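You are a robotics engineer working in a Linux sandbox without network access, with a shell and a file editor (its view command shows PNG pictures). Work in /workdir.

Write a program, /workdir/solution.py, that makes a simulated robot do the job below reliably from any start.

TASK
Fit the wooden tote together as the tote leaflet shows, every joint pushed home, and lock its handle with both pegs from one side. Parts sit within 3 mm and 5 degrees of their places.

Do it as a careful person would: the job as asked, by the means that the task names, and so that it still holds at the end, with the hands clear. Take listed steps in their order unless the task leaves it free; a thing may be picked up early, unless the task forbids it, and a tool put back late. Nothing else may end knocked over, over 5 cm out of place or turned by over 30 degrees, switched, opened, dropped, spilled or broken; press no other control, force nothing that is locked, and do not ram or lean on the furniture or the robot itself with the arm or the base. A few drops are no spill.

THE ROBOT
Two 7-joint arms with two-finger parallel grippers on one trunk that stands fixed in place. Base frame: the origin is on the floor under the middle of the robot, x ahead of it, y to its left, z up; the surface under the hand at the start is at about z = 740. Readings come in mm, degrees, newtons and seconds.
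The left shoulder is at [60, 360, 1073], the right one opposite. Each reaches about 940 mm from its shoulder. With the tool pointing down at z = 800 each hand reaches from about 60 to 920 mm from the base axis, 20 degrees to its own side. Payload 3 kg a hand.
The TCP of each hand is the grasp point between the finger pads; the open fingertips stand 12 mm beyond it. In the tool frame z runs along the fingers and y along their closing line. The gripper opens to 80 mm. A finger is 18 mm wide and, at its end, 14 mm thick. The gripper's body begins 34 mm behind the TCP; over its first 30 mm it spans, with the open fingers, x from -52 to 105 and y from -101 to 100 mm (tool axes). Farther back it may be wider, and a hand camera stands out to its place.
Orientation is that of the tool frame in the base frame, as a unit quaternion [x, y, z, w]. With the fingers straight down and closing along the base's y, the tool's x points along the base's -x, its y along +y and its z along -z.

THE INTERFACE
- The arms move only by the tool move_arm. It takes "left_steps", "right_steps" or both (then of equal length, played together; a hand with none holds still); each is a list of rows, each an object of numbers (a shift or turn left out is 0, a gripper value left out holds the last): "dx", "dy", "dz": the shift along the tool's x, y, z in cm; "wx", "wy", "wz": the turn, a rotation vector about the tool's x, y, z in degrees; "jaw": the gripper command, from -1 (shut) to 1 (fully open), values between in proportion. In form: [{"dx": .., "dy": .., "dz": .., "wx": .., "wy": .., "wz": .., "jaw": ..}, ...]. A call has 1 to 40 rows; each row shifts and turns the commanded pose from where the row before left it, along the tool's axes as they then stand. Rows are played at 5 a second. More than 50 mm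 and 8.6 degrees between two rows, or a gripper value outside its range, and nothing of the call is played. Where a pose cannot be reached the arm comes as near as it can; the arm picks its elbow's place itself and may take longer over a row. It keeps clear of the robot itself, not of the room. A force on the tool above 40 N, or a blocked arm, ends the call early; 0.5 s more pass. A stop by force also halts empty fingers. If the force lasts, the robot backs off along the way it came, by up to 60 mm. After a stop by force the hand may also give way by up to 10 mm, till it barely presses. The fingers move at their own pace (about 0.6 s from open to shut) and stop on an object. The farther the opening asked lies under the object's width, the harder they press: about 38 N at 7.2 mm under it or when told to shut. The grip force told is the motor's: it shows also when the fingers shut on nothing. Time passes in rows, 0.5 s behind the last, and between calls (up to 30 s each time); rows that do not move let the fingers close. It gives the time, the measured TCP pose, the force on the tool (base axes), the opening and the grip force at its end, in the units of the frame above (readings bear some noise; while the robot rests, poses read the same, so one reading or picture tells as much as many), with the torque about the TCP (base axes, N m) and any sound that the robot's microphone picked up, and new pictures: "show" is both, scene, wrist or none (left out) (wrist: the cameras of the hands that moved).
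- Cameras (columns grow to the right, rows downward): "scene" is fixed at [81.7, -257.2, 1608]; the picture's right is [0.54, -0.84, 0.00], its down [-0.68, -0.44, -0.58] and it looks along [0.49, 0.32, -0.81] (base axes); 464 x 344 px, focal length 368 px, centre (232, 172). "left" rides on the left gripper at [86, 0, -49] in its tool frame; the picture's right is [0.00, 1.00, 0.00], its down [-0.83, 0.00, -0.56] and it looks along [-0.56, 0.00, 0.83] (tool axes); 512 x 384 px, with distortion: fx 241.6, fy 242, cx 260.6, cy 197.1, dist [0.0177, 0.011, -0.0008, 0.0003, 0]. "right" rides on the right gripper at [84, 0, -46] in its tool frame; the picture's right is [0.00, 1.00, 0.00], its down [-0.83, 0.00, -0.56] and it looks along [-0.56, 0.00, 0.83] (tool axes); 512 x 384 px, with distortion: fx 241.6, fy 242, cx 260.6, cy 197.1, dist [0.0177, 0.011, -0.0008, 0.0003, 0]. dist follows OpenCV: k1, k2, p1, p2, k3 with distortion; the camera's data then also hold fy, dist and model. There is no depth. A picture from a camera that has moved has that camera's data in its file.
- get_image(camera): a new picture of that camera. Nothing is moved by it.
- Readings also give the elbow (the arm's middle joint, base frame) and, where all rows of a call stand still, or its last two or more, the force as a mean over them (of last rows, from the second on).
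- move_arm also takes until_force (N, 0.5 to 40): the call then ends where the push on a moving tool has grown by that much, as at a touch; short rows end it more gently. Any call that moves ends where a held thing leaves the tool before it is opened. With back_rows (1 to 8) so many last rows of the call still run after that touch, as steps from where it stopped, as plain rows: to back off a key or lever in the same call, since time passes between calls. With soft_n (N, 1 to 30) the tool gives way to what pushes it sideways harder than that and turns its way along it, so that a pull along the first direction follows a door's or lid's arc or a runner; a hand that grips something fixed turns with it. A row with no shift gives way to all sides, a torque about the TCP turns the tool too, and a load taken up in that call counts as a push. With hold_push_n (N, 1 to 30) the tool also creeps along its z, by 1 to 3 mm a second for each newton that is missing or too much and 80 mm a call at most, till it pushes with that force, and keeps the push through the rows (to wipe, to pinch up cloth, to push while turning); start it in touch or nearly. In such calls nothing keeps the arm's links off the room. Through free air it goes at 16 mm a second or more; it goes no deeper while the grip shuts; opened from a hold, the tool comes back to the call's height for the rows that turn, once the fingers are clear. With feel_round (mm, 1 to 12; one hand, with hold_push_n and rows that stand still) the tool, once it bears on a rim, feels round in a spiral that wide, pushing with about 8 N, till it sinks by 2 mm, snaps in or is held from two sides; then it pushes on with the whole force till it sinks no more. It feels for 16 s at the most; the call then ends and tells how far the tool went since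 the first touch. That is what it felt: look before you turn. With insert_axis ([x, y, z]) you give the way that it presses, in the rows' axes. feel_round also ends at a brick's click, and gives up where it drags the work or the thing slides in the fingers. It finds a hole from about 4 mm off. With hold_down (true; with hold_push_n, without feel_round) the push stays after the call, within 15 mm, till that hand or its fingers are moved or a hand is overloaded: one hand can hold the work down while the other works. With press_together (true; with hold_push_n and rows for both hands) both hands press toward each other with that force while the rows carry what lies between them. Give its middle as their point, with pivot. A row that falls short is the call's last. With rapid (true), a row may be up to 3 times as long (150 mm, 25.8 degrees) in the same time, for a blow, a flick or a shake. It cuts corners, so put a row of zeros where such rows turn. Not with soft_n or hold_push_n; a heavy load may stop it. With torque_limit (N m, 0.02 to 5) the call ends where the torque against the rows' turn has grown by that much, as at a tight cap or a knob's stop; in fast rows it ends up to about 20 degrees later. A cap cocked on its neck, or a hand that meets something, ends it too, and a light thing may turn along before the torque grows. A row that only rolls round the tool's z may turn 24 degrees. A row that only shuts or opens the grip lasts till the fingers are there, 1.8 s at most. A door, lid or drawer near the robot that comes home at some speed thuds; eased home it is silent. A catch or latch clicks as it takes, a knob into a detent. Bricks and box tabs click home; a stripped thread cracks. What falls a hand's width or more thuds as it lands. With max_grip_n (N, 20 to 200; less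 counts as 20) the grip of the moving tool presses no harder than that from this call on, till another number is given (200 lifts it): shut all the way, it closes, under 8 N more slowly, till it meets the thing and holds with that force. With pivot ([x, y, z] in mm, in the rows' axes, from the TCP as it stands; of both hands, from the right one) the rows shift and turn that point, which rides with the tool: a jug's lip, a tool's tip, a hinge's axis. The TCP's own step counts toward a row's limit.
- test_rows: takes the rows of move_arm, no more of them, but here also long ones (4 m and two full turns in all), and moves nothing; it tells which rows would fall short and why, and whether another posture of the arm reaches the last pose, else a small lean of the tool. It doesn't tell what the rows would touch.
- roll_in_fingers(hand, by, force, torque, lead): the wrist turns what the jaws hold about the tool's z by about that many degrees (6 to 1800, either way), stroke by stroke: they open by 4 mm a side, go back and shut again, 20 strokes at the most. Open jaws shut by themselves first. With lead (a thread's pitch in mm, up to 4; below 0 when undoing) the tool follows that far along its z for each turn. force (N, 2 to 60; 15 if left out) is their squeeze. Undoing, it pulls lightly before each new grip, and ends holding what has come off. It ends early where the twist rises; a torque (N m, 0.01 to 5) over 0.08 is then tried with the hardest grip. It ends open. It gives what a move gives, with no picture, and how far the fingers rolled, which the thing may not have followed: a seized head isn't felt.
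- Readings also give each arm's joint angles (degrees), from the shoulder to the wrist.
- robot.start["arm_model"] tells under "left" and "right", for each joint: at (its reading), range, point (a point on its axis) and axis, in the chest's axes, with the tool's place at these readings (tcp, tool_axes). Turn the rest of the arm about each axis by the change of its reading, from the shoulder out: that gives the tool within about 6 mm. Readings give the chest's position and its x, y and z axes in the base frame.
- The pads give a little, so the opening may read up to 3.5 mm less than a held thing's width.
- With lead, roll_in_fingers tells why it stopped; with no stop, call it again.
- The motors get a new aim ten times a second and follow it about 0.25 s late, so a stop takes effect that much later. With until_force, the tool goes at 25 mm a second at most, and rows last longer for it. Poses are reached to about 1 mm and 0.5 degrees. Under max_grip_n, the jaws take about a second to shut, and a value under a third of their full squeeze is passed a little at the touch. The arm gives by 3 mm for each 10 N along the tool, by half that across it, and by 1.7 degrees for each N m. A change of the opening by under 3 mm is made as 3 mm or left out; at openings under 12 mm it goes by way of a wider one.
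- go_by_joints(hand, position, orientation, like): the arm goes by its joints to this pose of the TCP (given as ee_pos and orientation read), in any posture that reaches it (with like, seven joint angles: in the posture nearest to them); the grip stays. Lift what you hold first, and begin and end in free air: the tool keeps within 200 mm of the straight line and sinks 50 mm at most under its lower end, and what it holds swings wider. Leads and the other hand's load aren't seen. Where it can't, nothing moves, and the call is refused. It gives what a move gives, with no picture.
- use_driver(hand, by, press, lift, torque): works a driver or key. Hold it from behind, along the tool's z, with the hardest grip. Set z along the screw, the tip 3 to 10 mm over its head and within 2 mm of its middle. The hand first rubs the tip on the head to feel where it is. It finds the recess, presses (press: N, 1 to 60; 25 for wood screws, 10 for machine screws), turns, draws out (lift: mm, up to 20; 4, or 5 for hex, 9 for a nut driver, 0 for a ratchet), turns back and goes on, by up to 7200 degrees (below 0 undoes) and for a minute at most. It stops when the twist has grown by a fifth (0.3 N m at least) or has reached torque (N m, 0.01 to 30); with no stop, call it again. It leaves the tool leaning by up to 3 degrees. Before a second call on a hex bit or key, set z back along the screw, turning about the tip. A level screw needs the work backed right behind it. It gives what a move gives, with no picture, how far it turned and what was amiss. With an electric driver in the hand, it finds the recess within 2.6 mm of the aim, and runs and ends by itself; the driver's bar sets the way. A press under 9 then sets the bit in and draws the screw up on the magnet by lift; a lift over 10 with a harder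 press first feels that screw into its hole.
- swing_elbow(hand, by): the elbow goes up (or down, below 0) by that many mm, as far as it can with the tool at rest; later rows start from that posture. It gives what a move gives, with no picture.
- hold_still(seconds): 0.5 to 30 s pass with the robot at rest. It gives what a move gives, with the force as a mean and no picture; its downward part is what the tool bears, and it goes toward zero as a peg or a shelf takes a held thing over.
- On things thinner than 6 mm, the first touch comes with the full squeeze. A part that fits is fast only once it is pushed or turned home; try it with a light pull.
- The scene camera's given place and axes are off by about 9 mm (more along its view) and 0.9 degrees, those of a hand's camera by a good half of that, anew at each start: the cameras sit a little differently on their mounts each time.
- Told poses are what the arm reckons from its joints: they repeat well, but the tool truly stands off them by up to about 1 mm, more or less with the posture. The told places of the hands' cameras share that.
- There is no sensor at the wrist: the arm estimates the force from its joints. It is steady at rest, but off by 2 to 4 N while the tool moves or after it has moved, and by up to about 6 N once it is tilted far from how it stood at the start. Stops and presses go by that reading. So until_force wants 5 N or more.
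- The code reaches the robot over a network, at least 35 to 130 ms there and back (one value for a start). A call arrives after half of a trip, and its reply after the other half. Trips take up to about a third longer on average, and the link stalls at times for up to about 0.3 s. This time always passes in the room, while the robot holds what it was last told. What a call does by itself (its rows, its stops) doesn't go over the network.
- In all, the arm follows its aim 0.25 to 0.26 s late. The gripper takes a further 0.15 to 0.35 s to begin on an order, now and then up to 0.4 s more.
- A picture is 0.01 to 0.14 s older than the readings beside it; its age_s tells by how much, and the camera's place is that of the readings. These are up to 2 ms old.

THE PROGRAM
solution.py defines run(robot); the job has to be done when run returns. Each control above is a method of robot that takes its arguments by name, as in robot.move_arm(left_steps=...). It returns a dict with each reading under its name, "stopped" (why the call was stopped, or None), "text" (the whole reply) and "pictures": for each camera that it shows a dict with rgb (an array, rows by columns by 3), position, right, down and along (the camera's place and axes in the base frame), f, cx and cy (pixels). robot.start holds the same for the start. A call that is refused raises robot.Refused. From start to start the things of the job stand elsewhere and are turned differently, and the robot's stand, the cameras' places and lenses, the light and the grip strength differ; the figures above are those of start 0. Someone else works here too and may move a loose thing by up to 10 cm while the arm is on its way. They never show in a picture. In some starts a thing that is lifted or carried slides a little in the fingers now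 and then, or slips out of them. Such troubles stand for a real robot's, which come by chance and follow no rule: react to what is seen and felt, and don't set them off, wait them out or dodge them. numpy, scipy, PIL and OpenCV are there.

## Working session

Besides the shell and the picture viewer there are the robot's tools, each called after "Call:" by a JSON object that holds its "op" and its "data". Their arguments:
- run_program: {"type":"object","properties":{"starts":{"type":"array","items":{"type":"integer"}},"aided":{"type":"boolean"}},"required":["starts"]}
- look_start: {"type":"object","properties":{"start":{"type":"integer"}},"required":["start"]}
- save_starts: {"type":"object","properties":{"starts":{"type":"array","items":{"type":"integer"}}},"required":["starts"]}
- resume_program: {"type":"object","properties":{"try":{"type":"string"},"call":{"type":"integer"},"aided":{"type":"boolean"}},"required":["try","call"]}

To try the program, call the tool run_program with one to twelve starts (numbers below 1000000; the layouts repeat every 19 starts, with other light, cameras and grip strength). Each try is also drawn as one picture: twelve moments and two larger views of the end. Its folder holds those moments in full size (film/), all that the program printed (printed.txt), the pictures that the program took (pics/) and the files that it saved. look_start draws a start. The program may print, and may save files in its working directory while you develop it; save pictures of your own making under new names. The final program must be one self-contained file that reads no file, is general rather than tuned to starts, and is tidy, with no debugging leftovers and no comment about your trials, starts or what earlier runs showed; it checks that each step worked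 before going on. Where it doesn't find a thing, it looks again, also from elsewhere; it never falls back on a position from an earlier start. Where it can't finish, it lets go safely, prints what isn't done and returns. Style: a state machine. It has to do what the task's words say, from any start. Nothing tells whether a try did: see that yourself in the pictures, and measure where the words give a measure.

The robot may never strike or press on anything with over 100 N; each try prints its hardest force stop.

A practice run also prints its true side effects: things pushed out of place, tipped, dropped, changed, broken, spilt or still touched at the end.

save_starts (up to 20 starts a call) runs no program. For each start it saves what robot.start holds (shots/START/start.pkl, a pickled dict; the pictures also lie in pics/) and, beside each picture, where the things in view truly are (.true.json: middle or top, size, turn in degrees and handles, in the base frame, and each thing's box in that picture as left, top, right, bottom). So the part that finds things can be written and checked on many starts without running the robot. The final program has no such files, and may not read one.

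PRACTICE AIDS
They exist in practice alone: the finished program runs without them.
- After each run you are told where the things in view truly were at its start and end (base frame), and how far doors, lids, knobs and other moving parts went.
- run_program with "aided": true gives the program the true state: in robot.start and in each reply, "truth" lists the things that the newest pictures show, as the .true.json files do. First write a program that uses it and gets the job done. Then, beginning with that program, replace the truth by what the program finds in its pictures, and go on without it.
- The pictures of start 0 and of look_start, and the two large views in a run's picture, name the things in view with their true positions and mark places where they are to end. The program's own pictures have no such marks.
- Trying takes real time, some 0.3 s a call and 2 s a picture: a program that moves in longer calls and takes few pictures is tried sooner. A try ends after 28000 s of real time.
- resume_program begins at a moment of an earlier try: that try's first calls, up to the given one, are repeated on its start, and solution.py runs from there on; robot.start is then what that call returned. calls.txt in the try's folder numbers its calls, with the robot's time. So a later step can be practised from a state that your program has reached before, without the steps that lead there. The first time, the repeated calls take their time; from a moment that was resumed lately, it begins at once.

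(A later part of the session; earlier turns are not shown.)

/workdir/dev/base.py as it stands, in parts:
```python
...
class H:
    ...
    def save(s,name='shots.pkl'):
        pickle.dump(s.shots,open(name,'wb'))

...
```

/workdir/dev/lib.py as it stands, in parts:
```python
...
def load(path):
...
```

View /workdir/tmp/chk064.png

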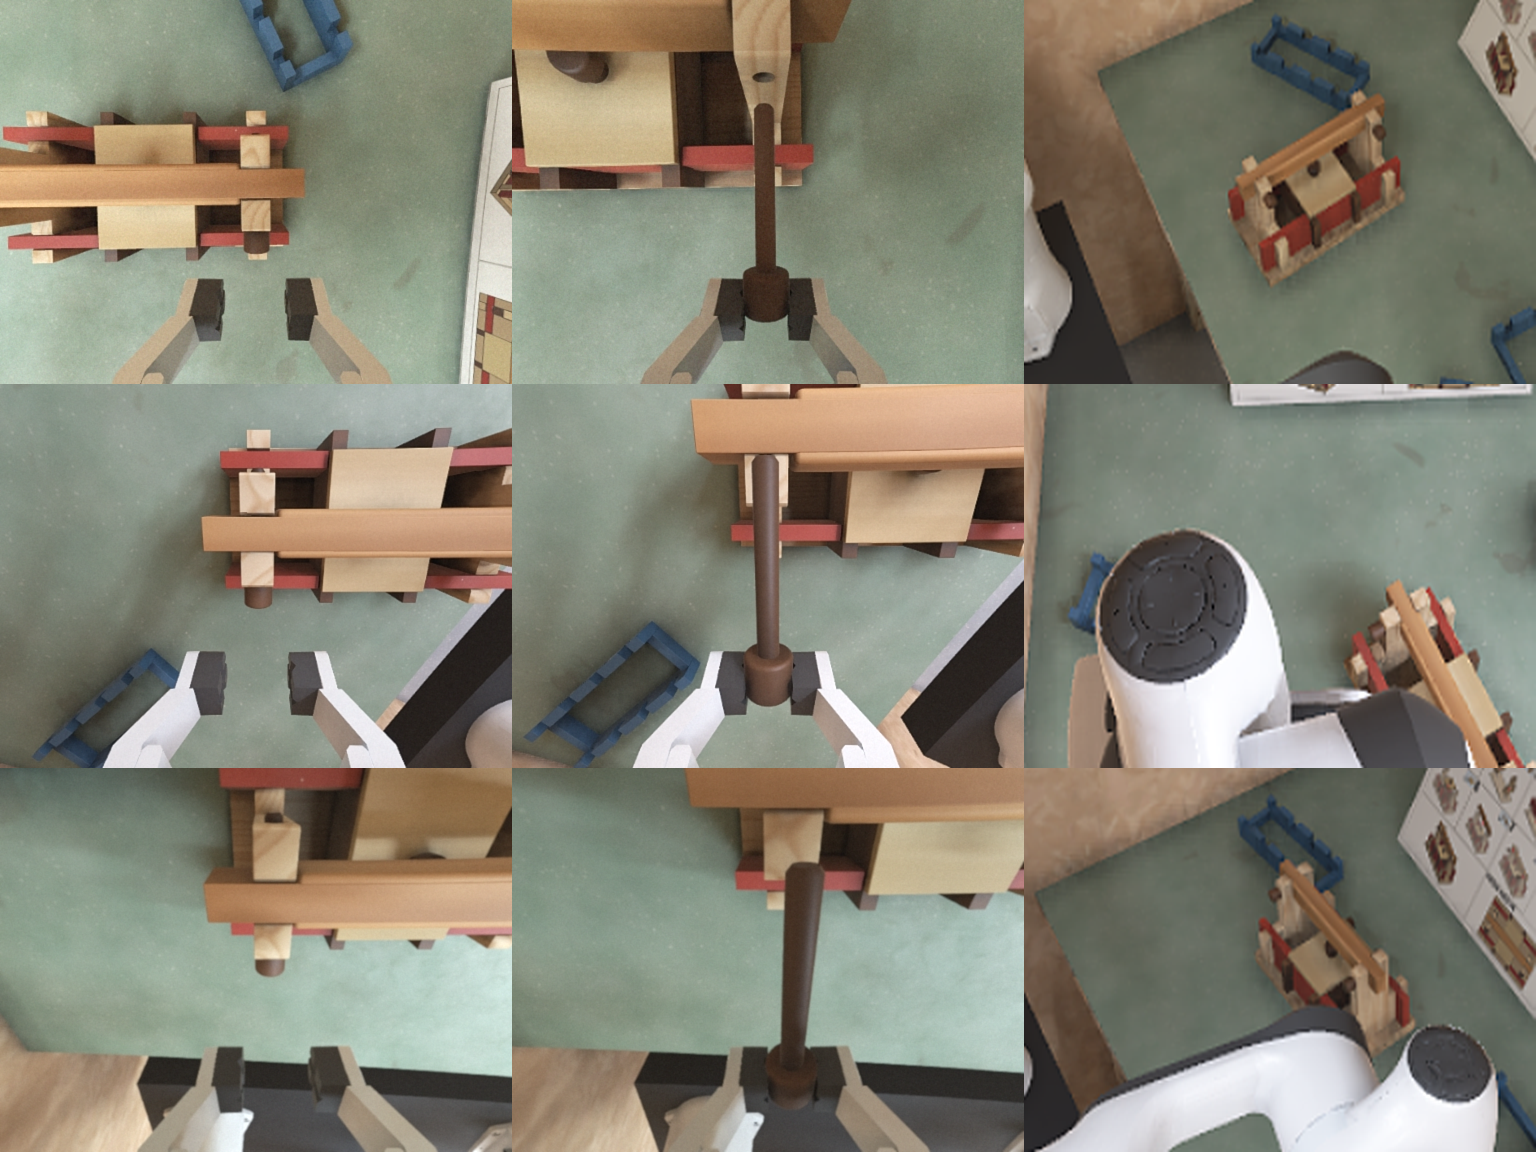

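```bash
cd /workdir && python - <<'E'
from PIL import Image, ImageDraw
import glob, json
W=Image.new('RGB',(384*4,288*4))
for r,s in enumerate((154,155)):
    fs=sorted(glob.glob(f'runs/064_start{s}/pics/*.png'))
    nums=[int(f.split('/')[-1][:3]) for f in fs]
    print(s,nums[-22:])
    # check pictures follow a long gap in the numbering
    idx=[i for i in range(1,len(nums)) if nums[i]-nums[i-1]>25][-2:]
    sel=[]
    for i in idx: sel+= [i-1,i]+[j for j in (i+1,i+2) if j<len(fs)]
    for k,i in enumerate(sel[:8]):
        im=Image.open(fs[i]).convert('RGB').resize((384,288))
        j=json.load(open(fs[i][:-4]+'.json'))
        ImageDraw.Draw(im).text((4,4),f"{s} {fs[i].split('/')[-1]} {[round(x) for x in j['position']]}",fill=(255,255,0))
        W.paste(im,(384*(k%4),288*(2*r+k//4)))
W.save('tmp/chk064b.png')
E
```

```text
154 [387, 390, 393, 406, 413, 419, 421, 423, 428, 432, 445, 448, 487, 493, 495, 497, 502, 506, 521, 524, 527, 566]
155 [413, 416, 431, 438, 442, 444, 446, 451, 455, 469, 472, 503, 530, 535, 537, 539, 544, 549, 565, 568, 571, 613]
```

View /workdir/tmp/chk064b.png

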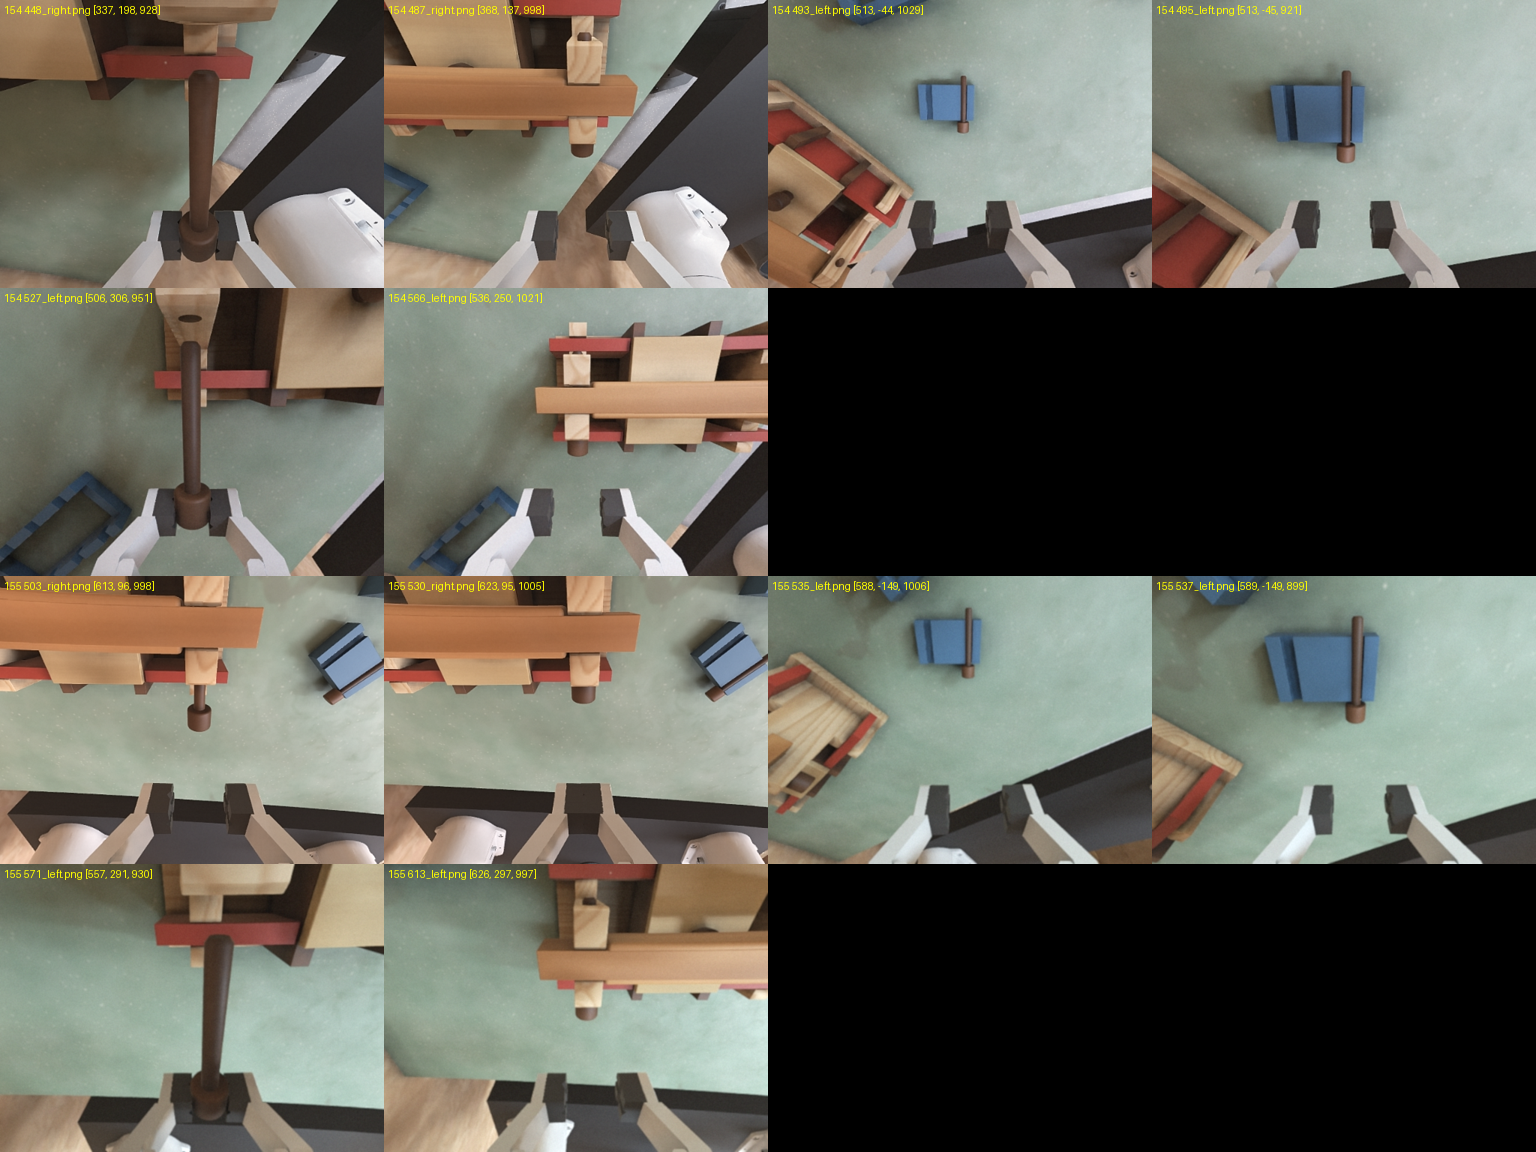

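```bash
cd /workdir && cp solution.py tmp/final_064.py && sed -n 1,520p solution.py
```

```text
"""Fit the wooden tote together: ends, sides, dividers, lid, handle and two locking pegs.

Lengths are in mm.  Poses are 4 x 4 matrices.  Parts are found by fitting their drawings to the
edges in the hand cameras' pictures; grasps are planned against those drawings.
"""
import collections
import copy
import functools
import itertools

import cv2
import numpy as np
from scipy import fft, ndimage
from scipy.spatial import cKDTree
from scipy.spatial.transform import Rotation

HANDS = ("left", "right")
TABLE = 740.0
X, Y, Z = np.eye(3)
RANDOM = np.random.default_rng(0)


# ---------------------------------------------------------------- poses

def shift(x=0.0, y=0.0, z=0.0):
    pose = np.eye(4)
    pose[:3, 3] = x, y, z
    return pose


def spin(vector):
    """Rotation matrix of a rotation vector in radians."""
    return cv2.Rodrigues(np.asarray(vector, float))[0]


def turn(axis, degrees):
    pose = np.eye(4)
    pose[:3, :3] = spin(axis * np.radians(degrees))
    return pose


def twist(step):
    """Pose of a small step: three shifts and a rotation vector in radians."""
    pose = shift(*step[:3])
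    pose[:3, :3] = spin(step[3:])
    return pose


def untwist(pose):
    return np.r_[pose[:3, 3], Rotation.from_matrix(pose[:3, :3]).as_rotvec()]


inv = np.linalg.inv


def apply(pose, points):
    return points @ pose[:3, :3].T + pose[:3, 3]


def unit(vectors):
    return vectors / np.maximum(np.linalg.norm(vectors, axis=-1, keepdims=True), 1e-9)


def apart(a, b):
    """Distance in mm and angle in degrees between two poses."""
    step = untwist(inv(a) @ b)
    return np.linalg.norm(step[:3]), np.degrees(np.linalg.norm(step[3:]))


def heading(pose):
    return np.degrees(np.arctan2(pose[1, 0], pose[0, 0]))


def slant(pose):
    """How many degrees a pose's z leans from upright."""
    return np.degrees(np.arccos(pose[2, 2].clip(-1, 1)))


def footing(pose):
    """The level frame on the table under a pose."""
    return shift(*pose[:2, 3], TABLE) @ turn(Z, heading(pose))


DOWN = turn(Y, 180)     # fingers down, closing along y, the camera looking along +x


# ---------------------------------------------------------------- drawings of the things

def block(x0, x1, y0, y1, z0, z1):
    return np.array([[x0, y0, z0], [x1, y1, z1]], float)


def both(x0, x1, y0, y1, z0, z1):
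    """A block and its mirror image in x."""
    return [block(x0, x1, y0, y1, z0, z1), block(-x1, -x0, y0, y1, z0, z1)]


def block_edges(blocks, pitch):
    """Points along the edges of a union of blocks, with their directions."""
    cuts = [np.unique(blocks[:, :, k]) for k in range(3)]
    cells = np.stack(np.meshgrid(*[(c[1:] + c[:-1]) / 2 for c in cuts], indexing="ij"), -1)
    inside = (cells[..., None, :] > blocks[:, 0]) & (cells[..., None, :] < blocks[:, 1])
    solid = np.pad(inside.all(-1).any(-1), 1).astype(int)
    points, ways = [], []
    for k in range(3):
        a, b = (k + 1) % 3, (k + 2) % 3
        grid = solid.transpose(a, b, k)
        corner = (grid[1:, 1:] + grid[:-1, 1:] + grid[1:, :-1] + grid[:-1, :-1]) % 2
        for i, j in zip(*np.nonzero(corner.any(-1))):
            ends = cuts[k][np.nonzero(np.diff(corner[i, j]))[0]]
            for start, stop in ends.reshape(-1, 2):
                count = max(2, round((stop - start) / pitch))
                run = np.zeros((count, 3))
                run[:, a], run[:, b] = cuts[a][i], cuts[b][j]
                run[:, k] = start + (stop - start) * (np.arange(count) + 1) / (count + 1)
                points.append(run)
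                ways.append(np.tile(np.eye(3)[k], (count, 1)))
    return points, ways


def ring(centre, axis, radius, count=20):
    """Points round a circle about one of the axes, with their directions."""
    a, b = np.eye(3)[(axis + 1) % 3], np.eye(3)[(axis + 2) % 3]
    angle = np.arange(count)[:, None] * 2 * np.pi / count
    return centre + radius * (np.cos(angle) * a + np.sin(angle) * b), np.cos(angle) * b - np.sin(angle) * a


class Shape:
    """A solid made of blocks and round rods (axis, a point on it, length from there, radius).

    rims are circles to be seen on it; fills are blocks that show no edges of their own.
    """

    def __init__(self, paint, blocks=(), rods=(), rims=(), fills=(), pitch=4.0):
        self.paint, self.rods = paint, [(axis, np.array(foot, float), length, radius) for axis, foot, length, radius in rods]
        points, ways = block_edges(np.array(blocks), pitch) if len(blocks) else ([], [])
        for rim in rims:
            circle, directions = ring(*rim)
            points.append(circle)
            ways.append(directions)
        self.points, self.ways = np.vstack(points), np.vstack(ways)
        self.blocks = np.array([*blocks, *fills]).reshape(-1, 2, 3)
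        hulls = []
        for axis, foot, length, radius in self.rods:
            hulls.append(np.array([foot - radius, foot + radius]))
            hulls[-1][:, axis] = foot[axis], foot[axis] + length
        self.hull = np.array([*self.blocks, *hulls])
        self.bounds = np.array([self.hull[:, 0].min(0), self.hull[:, 1].max(0)])
        self.radius = np.linalg.norm(np.abs(self.bounds).max(0))

    def grid(self):
        """Points some 8 mm apart through the box round the solid."""
        lines = [np.linspace(low, high, int((high - low) / 8) + 2) for low, high in self.bounds.T]
        return np.stack(np.meshgrid(*lines), -1).reshape(-1, 3)

    def edges(self, eye):
        """Edge points and directions, with the outlines of the rods as seen from eye."""
        points, ways = [self.points], [self.ways]
        for axis, foot, length, radius in self.rods:
            along = np.eye(3)[axis]
            out = (eye - foot) * (1 - along)
            near = min(radius / max(np.linalg.norm(out), 1e-6), 1.0)
            line = foot + along * np.arange(2, length - 1, min(radius / 1.5, 2.5))[:, None]
            for side in (-1, 1):
                points.append(line + radius * (near * unit(out) + side * np.sqrt(1 - near ** 2) * np.cross(along, unit(out))))
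                ways.append(np.tile(along, (len(line), 1)))
        return np.vstack(points), np.vstack(ways)

    def hides(self, eye, points, slack=0.35):
        """Which of the points lie behind or inside this solid, seen from eye."""
        rays = points - eye
        rays[np.abs(rays) < 1e-6] = 1e-6
        hidden = crosses(self.bounds[None] + np.array([[slack], [-slack]]), eye, rays)
        which = np.nonzero(hidden)[0]
        rays = rays[which]
        hit = np.zeros(len(rays), bool)
        if len(self.blocks):
            hit |= crosses(self.blocks + np.array([[slack], [-slack]]), eye, rays)
        for axis, foot, length, radius in self.rods:
            rest, start = [k for k in range(3) if k != axis], eye - foot
            span = np.sort((np.array([slack, length - slack]) - start[axis]) / rays[:, [axis]], 1).clip(0, 1)
            nearest = (-(rays[:, rest] @ start[rest]) / (rays[:, rest] ** 2).sum(1)).clip(span[:, 0], span[:, 1])
            close = np.linalg.norm(start[rest] + nearest[:, None] * rays[:, rest], axis=1) < radius - slack
            hit |= close & (span[:, 1] > span[:, 0])
        hidden[which] = hit
        return hidden

    def distance(self, points):
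        """Distance of each point from the solid; below zero inside it."""
        out = np.maximum(self.hull[:, 0] - points[:, None], points[:, None] - self.hull[:, 1])
        return (np.linalg.norm(out.clip(0), axis=2) + out.max(2).clip(None, 0)).min(1)


def crosses(blocks, eye, rays):
    """Which of the stretches from eye to eye + ray pass through one of the blocks."""
    a, b = (blocks[:, 0] - eye) / rays[:, None], (blocks[:, 1] - eye) / rays[:, None]
    return (np.minimum(a, b).max(2).clip(0) < np.maximum(a, b).min(2).clip(None, 1)).any(1)


def rack(length, width, slots):
    """A board stand: two slotted rails along y, joined at their ends."""
    cuts = [-length, *[at + side * gap for at, gap in slots for side in (-1, 1)], length]
    teeth = [b for y0, y1 in zip(cuts[::2], cuts[1::2]) for b in both(width - 12, width, y0, y1, 0, 36)]
    ties = [block(-width, width, -length, 12 - length, 0, 20), block(-width, width, length - 12, length, 0, 20)]
    return Shape("blue", teeth + ties + both(width - 12, width, -length, length, 0, 20))


SHAPES = {
    "floor": Shape("pine", [block(-90.6, 90.6, -70, 70, -18, 0), *both(109.4, 130, -70, 70, -18, 0),
                    block(-130, 130, 25.4, 70, -18, 0), block(-130, 130, -70, -25.4, -18, 0)]),
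    "end": Shape("pine", [block(-25, 25, -9, 9, -17, 28), block(-70, 70, -9, 9, 0, 28), block(-43.6, 43.6, -9, 9, 0, 56),
                  block(-30, 30, -9, 9, 0, 105), *both(56.4, 70, -9, 9, 0, 56), *both(9.4, 30, -9, 9, 0, 135)],
                 rims=[((x, 0, 120), 0, 4.6) for x in (-30, -9.4, 9.4, 30)]),
    "side": Shape("red", [block(-90.6, 90.6, -6, 6, 0, 28), block(-31.6, 31.6, -6, 6, 0, 55.1), block(-30.8, 30.8, -6, 6, 0, 56),
                   *both(44.4, 90.6, -6, 6, 0, 55.1), *both(45.2, 130, -6, 6, 28, 56), *both(109.4, 130, -6, 6, 0, 56)],
                  fills=[*both(30.4, 31.2, -6, 6, 54.7, 55.5), *both(44.8, 45.6, -6, 6, 54.7, 55.5)]),
    "divider": Shape("brown", [block(-70, 70, -6, 6, 28, 56), block(-43.6, 43.6, -6, 6, 0, 56), *both(56.4, 70, -6, 6, 0, 56)]),
    "lid": Shape("pine", [block(-44, 44, -56, 56, 0, 7), block(-31, 31, -43, 43, -6, 7)],
                 rods=[(2, (0, 0, 7), 8, 7), (2, (0, 0, 15), 12, 10)],
                 rims=[((0, 0, z), 2, radius) for z, radius in ((7, 7), (15, 10), (27, 10))]),
    "handle": Shape("orange", both(90, 130, -9, 9, -15, 15), [(0, (-86, y, z), 172, 4) for y in (-9, 9) for z in (-11, 11)],
                    rims=[*[((x, y, 0), 1, 4.6) for x in (-100, 100) for y in (-9, 9)],
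                          *[((x, y, z), 2, 4) for x in (-86, 86) for y in (-9, 9) for z in (-11, 11)]],
                    fills=[block(-100, 100, -9.4, 9.4, -15.4, 15.4), block(-86, 86, -13, 13, -11.5, 11.5)]),
    "peg": Shape("brown", rods=[(0, (-16, 0, 0), 16, 9), (0, (0, 0, 0), 61, 4)],
                 rims=[((x, 0, 0), 0, radius) for x, radius in ((-15.7, 8.7), (-0.3, 8.7), (0, 4), (63, 2.8))]),
    "fork top": Shape("pine", [block(0.2, 20.6, -9, 9, 14.9, 15), block(39.4, 59.8, -9, 9, 14.9, 15)], pitch=1.5),
    "long stand": rack(101, 40, [(-77, 6.5), (-27, 6.5), (25, 9.5), (77, 9.5)]),
    "short stand": rack(50, 72, [(-26, 6.5), (26, 6.5)]),
    "peg rest": Shape("blue", [block(-25, 25, -40, 40, 0, 16), block(-25, 25, -20.5, 20.5, 0, 21),
                       block(-25, 25, 29.5, 40, 0, 21), block(-25, 25, -40, -29.5, 0, 21)]),
}


# ---------------------------------------------------------------- pictures and fitting

def finger_blocks(gap):
    """The two fingers in the tool frame."""
    parts = [(-9, 9, 0, 14, -8, 12), (-10, 10, 6, 22, -20, -4), (-11, 11, 0, 27, -36, -20)]
    return [block(x0, x1, *sorted((side * (gap / 2 + y0), side * (gap / 2 + y1))), z0, z1)
            for side in (-1, 1) for x0, x1, y0, y1, z0, z1 in parts]


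PAINTS = {      # tints (see View.tints), less that of the table
    "table": [(0, 0, 0), (0.05, -0.1, -0.6)],
    "blue": [(-0.18, 0.32, -0.4), (-0.08, 0.18, -1.0)],
    "red": [(0.75, -0.07, -0.8)],
    "orange": [(0.37, -0.27, -0.1), (0.42, -0.3, -0.5)],
    "pine": [(0.19, -0.12, 0.2), (0.22, -0.2, -0.15)],
    "brown": [(0.33, -0.08, -0.7), (0.3, -0.12, -1.2)],
    "white": [(0.07, 0.1, 0.3)],
}
GAMMA = 1.9


def tone(light):
    """Light on a scale in which edges in the shade stand out as well."""
    return 16 * light ** (0.5 / GAMMA)


class View:
    """A picture of a hand camera, with the tool's pose and opening at that moment."""

    def __init__(self, arm, picture, tool, gap):
        self.arm, self.tool, self.rgb = arm, tool, picture["rgb"]
        self.focal = np.array([picture["f"], picture.get("fy", picture["f"])])
        self.centre = np.array([picture["cx"], picture["cy"]]) - 0.5
        self.lens = np.array(picture.get("dist", np.zeros(5)), float)
        self.size, self.load = np.array(self.rgb.shape[1::-1]), arm.load
        self.fingers = np.array(finger_blocks(gap)) + np.array([[-1.5], [1.5]])

    def light(self):
        """The picture in linear light, where a blurred edge lies midway between its sides."""
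        return cv2.GaussianBlur((self.rgb.astype(np.float32) + 4) ** GAMMA, (0, 0), 0.6)

    def tints(self):
        """For each pixel: log red/green, log blue/green and log green."""
        red, green, blue = cv2.split(np.log(cv2.blur(self.rgb, (2, 2)).astype(np.float32) + 4))
        return np.dstack([red - green, blue - green, green])

    def paints(self):
        """For each pixel, the number of the nearest of PAINTS."""
        tint, weights = self.tints() - np.float32(self.arm.table_tint), np.float32([1, 1, 0.04])
        misses = [np.min([(tint - np.float32(shade)) ** 2 @ weights for shade in shades], 0) for shades in PAINTS.values()]
        return np.argmin(misses, 0).astype(np.int8)

    @property
    def camera(self):
        return self.tool @ self.arm.mount

    def pixels(self, local):
        """Pixels of points in the camera's frame."""
        depth = np.maximum(local[:, 2], 1e-3)
        x, y = (local[:, 0] / depth).clip(-2, 2), (local[:, 1] / depth).clip(-2, 2)
        k1, k2, p1, p2, k3 = self.lens
        r2 = x * x + y * y
        gain = 1 + r2 * (k1 + r2 * (k2 + r2 * k3))
        bent = np.stack([x * gain + 2 * p1 * x * y + p2 * (r2 + 2 * x * x), y * gain + p1 * (r2 + 2 * y * y) + 2 * p2 * x * y], 1)
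        return bent * self.focal + self.centre

    def project(self, points):
        """Pixels of points in the base frame, and which of them the picture holds clear of the fingers."""
        local = apply(inv(self.camera), points)
        pixels = self.pixels(local)
        shown = (local[:, 2] > 15) & (pixels > 3).all(1) & (pixels < self.size - 4).all(1)
        low = np.nonzero(shown & (pixels[:, 1] > 0.65 * self.size[1]))[0]
        eye = self.arm.mount[:3, 3]
        shown[low] = ~crosses(self.fingers, eye, apply(inv(self.tool), points[low]) - eye + 1e-6)
        return pixels, shown


def balance(arm, views):
    """Learn from some wide views which tint the table has in that arm's camera."""
    spots, tints = np.stack(np.meshgrid(range(380, 800, 6), range(-300, 500, 6), TABLE), -1).reshape(-1, 3), [arm.table_tint]
    for view in views:
        if view.arm is arm:
            pixels, shown = view.project(spots)
            columns, rows = np.rint(pixels[shown]).astype(int).T
            tints.append(view.tints()[rows, columns])
    tints = np.vstack(tints)
    strays = np.linalg.norm((tints - np.median(tints, 0))[:, :2], axis=1)
    arm.table_tint = np.median(tints[strays <= np.median(strays)], 0)


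class Thing:
    """Something in the room.  Its pose is given in the base frame, or in the tool frame while an arm holds it."""

    def __init__(self, kind, pose, shape=None):
        self.kind, self.shape, self.pose, self.holder = kind, shape or SHAPES[kind], pose, None

    def place(self, view=None):
        """The pose in the base frame, now or in that view."""
        if self.holder is None:
            return self.pose
        return (view.tool if view and view.arm is self.holder else self.holder.pose) @ self.pose

    def hides(self, view, points, slack):
        back = inv(self.place(view))
        return self.shape.hides(apply(back, view.camera[:3, 3]), apply(back, points), slack)


def visible_edges(view, thing, others):
    """Edge points of a thing that the view shows, and their directions, in the thing's frame."""
    pose = thing.place(view)
    eye = apply(inv(pose), view.camera[:3, 3])
    points, ways = thing.shape.edges(eye)
    world = apply(pose, points)
    shown = view.project(world)[1] & (world[:, 2] > TABLE - 4)
    for other in others:
        slack = 0.35 if other is thing else -3 if other.holder and not thing.holder else 0.9
        shown[shown] = ~other.hides(view, world[shown], slack)
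    for aside in (-8, 8) if thing.holder else ():       # on a face that is seen edge-on, one edge would be taken for another
        shown[shown] = ~thing.shape.hides(eye + aside * thing.pose[1, :3], points[shown])
    return points[shown], ways[shown]


def find_edges(light, pixels, normals, reach):
    """Offset along each normal to the likeliest edge within reach pixels, and that edge's contrast."""
    steps = np.arange(-reach - 1, reach + 1.01, 0.5)
    across = normals[:, ::-1] * (-1, 1)
    profile = 0
    for aside in (-1.5, 0, 1.5):
        at = (pixels[:, None] + steps[:, None] * normals[:, None] + aside * across[:, None]).astype(np.float32)
        profile = profile + cv2.remap(light, at[..., 0], at[..., 1], cv2.INTER_LINEAR, borderMode=cv2.BORDER_REPLICATE) / 3
    slope, contrast = [np.linalg.norm(line[:, 2:] - line[:, :-2], axis=2) for line in (profile, tone(profile))]
    peaks = (slope[:, 1:-1] >= slope[:, 2:]) & (slope[:, 1:-1] > slope[:, :-2])
    merit = np.sqrt(contrast[:, 1:-1]) * peaks * np.exp(-(steps[2:-2] / reach) ** 2)
    best, rows = merit.argmax(1) + 1, np.arange(len(pixels))
    before, peak, after = slope[rows, best - 1], slope[rows, best], slope[rows, best + 1]
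    fine = (0.5 * (before - after) / np.minimum(before - 2 * peak + after, -1e-6)).clip(-1, 1)
    return steps[best + 1] + 0.5 * fine, contrast[rows, best] * (merit.max(1) > 0)


class Body:
    """Things that move as one in a fit.  play is how far they may stray in their frame (mm, then degrees)."""

    def __init__(self, things, play, frame=None, solids=()):
        self.things, self.solids = things, solids
        self.frame = things[0].pose if frame is None else frame
        self.first = self.frame
        self.seats = [inv(self.frame) @ thing.pose for thing in things]
        self.play, self.match, self.count = play, 0, 0

    def put(self, frame):
        self.frame = frame
        for thing, seat in zip(self.things, self.seats):
            thing.pose = frame @ seat

    def possible(self):
        """False if it has sunk into one of the given solids."""
        return all(clearance(thing.shape, thing.pose, self.solids) > -3.5 for thing in self.things)


COARSE = (12, 9, 7, 5, 4, 3, 2.5, 2, 2)
WIDE = (16, 14, *COARSE)
FINE = (5, 4, 3, 2.5, 2, 2)
MOUNT_PLAY = np.array([6, 6, 12, 1, 1, 1])


def fit(views, bodies, others=(), reaches=FINE, arms=()):
    """Move the bodies, and the cameras of the given arms on their mounts, till drawn and seen edges agree.

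    Each body gets count (how many of its edge points are in view) and match (the share of them that found their edge).
    """
    solids = {*others, *[thing for body in bodies for thing in body.things]}
    size = 6 * (len(bodies) + len(arms))
    shown = {}
    for round_, reach in enumerate(reaches):
        normal, pull = np.zeros((size, size)), np.zeros(size)
        for b, body in enumerate(bodies):
            found = total = 0
            for (v, view), (t, thing) in itertools.product(enumerate(views), enumerate(body.things)):
                if round_ % 3 == 0:
                    shown[b, v, t] = visible_edges(view, thing, solids)
                points, ways = shown[b, v, t]
                if not len(points):
                    continue
                seen = inv(view.camera) @ thing.place(view)
                local = apply(seen, points)
                pixels = view.pixels(local)
                along = view.pixels(apply(seen, points + ways)) - pixels
                normals = unit(along)[:, ::-1] * (-1, 1)
                offset, contrast = find_edges(view.light, pixels, normals, reach)
                long = np.linalg.norm(along, axis=1) * local[:, 2] > 0.25 * view.focal[0]
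                weight = long * ((contrast - 2.5) / 6).clip(0, 1) / (1 + (offset / (0.22 * reach)) ** 2)
                found += (long * ((contrast - 2) / 2).clip(0, 1) * (np.abs(offset) < 1.1)).sum()
                total += long.sum()
                slope = normals * view.focal / local[:, 2:]
                slope, runs = np.c_[slope, -(slope * local[:, :2]).sum(1) / local[:, 2]], ways @ seen[:3, :3].T
                slope -= runs * (slope * runs).sum(1, keepdims=True)        # an edge tells nothing of a shift along itself
                own = slope @ (seen @ inv(body.seats[t]))[:3, :3]
                jacobian = np.zeros((len(points), size))
                jacobian[:, 6 * b:6 * b + 6] = np.c_[own, np.cross(apply(body.seats[t], points), own)]
                if view.arm in arms:
                    k = 6 * (len(bodies) + arms.index(view.arm))
                    jacobian[:, k:k + 6] = -np.c_[slope, np.cross(local, slope)]
                normal += jacobian.T @ (jacobian * weight[:, None])
                pull += jacobian.T @ (weight * offset)
            body.match, body.count = found / max(total, 1), total
        strays = [(untwist(inv(body.first) @ body.frame), body.play) for body in bodies]
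        strays += [(untwist(inv(arm.told_mount) @ arm.mount), MOUNT_PLAY) for arm in arms]
        stray, play = np.hstack([s for s, _ in strays]), np.hstack([np.r_[p[:3], np.radians(p[3:])] for _, p in strays]) + 1e-6
        step = np.linalg.solve(normal + np.diag(play ** -2), pull - stray / play ** 2).reshape(-1, 6)
        for body, move in zip(bodies, step):
            body.put(body.frame @ twist(move))
        for arm, move in zip(arms, step[len(bodies):]):
            arm.mount = arm.mount @ twist(move)


def edginess(view, body, frames, others):
    """For each of these frames of the body, how well its drawn edges lie on edges of its own paint."""
    total, count = np.zeros(len(frames)), 10
    for thing, seat in zip(body.things, body.seats):
        points, ways = visible_edges(view, thing, {*others, *body.things})
        if len(points):
            poses = inv(view.camera) @ thing.place(view) @ inv(thing.pose) @ np.array(frames) @ seat
            first, second = [view.pixels((np.c_[at, np.ones(len(at))] @ poses[:, :3].transpose(0, 2, 1)).reshape(-1, 3))
                             for at in (points, points + ways)]
            normals = 2 * unit(second - first)[:, ::-1] * (-1, 1)
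            layers = np.dstack([tone(view.light), np.float32(view.paints == list(PAINTS).index(thing.shape.paint))])
            one, two = [cv2.remap(layers, np.float32(at).reshape(len(frames), -1, 2), None, cv2.INTER_LINEAR,
                                  borderMode=cv2.BORDER_REPLICATE) for at in (first - normals, first + normals)]
            total += (np.tanh(np.linalg.norm(one - two, axis=2) / 20) * (0.3 + np.maximum(one, two)[..., 3])).sum(1)
            count += len(points)
    return total / count


def best_fit(views, body, frames, others, tries=3, reaches=COARSE):
    """Fit the body from the likeliest few of these frames, and leave it where it fitted best."""
    fits, origin = [], body.frame
    if len(frames) > tries:
        frames = [frames[k] for k in np.argsort(-sum(edginess(view, body, frames, others) for view in views))[:tries]]
    for frame in frames:
        body.first = frame
        body.put(frame)
        fit(views, [body], others, reaches)
        fits.append((body.frame, body.match * body.possible(), body.count))
    few = 10 + 0.12 * max(count for _, _, count in fits)
    frame, body.match, body.count = max(fits, key=lambda found: found[1] * found[2] / (found[2] + few))
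    body.put(frame)
    body.first = origin
    return body


def agreement(views, thing, others):
    """The match of a thing just as it stands."""
    body = Body([thing], np.zeros(6))
    fit(views, [body], others, (2,))
    return body.match if body.count > 30 else 1.0


def better_fit(views, body, *search, margin=0.08):
    """Leave a fitted body where it is, unless it fits clearly better from one of some other frames."""
    frame, match = body.frame, body.match
    if best_fit(views, body, *search).match < match + margin:
        body.put(frame)
        body.match = match


def shake(views, body, others):
    """Try a loose body that fits only halfway in random poses near its own, and turned over about its middle."""
    middle = shift(*body.things[0].shape.bounds.mean(0))
    for size in (1, 0.7, 0.4):
        jolts = [twist(step) for step in RANDOM.normal(0, size, (1500, 6)) * (8, 8, 8, 0.2, 0.2, 0.2)]
        for moves in (jolts, [turn(axis, 180) for axis in (X, Y, Z)]) if 0.4 < body.match < 0.78 else ():
            better_fit(views, body, [body.frame @ middle @ move @ inv(middle) for move in moves], others, 8, margin=0.01)


def polish(views, body, others):
    """Try a body on the table a little aside and turned, and then further along its length, where only its ends tell the difference."""
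    if 0.3 < body.match < 0.78:
        frames = [body.frame @ shift(0, y) @ turn(Z, yaw) for y in range(-14, 15, 2) for yaw in range(-9, 10)]
        better_fit(views, body, frames, others, 3, FINE, margin=0.02)
    if body.match > 0.4:
        frames = [body.frame @ shift(x, y) for x in range(-40, 41, 2) for y in (-2, 0, 2)]
        better_fit(views, body, frames, others, 4, FINE[2:], margin=0.02)
```

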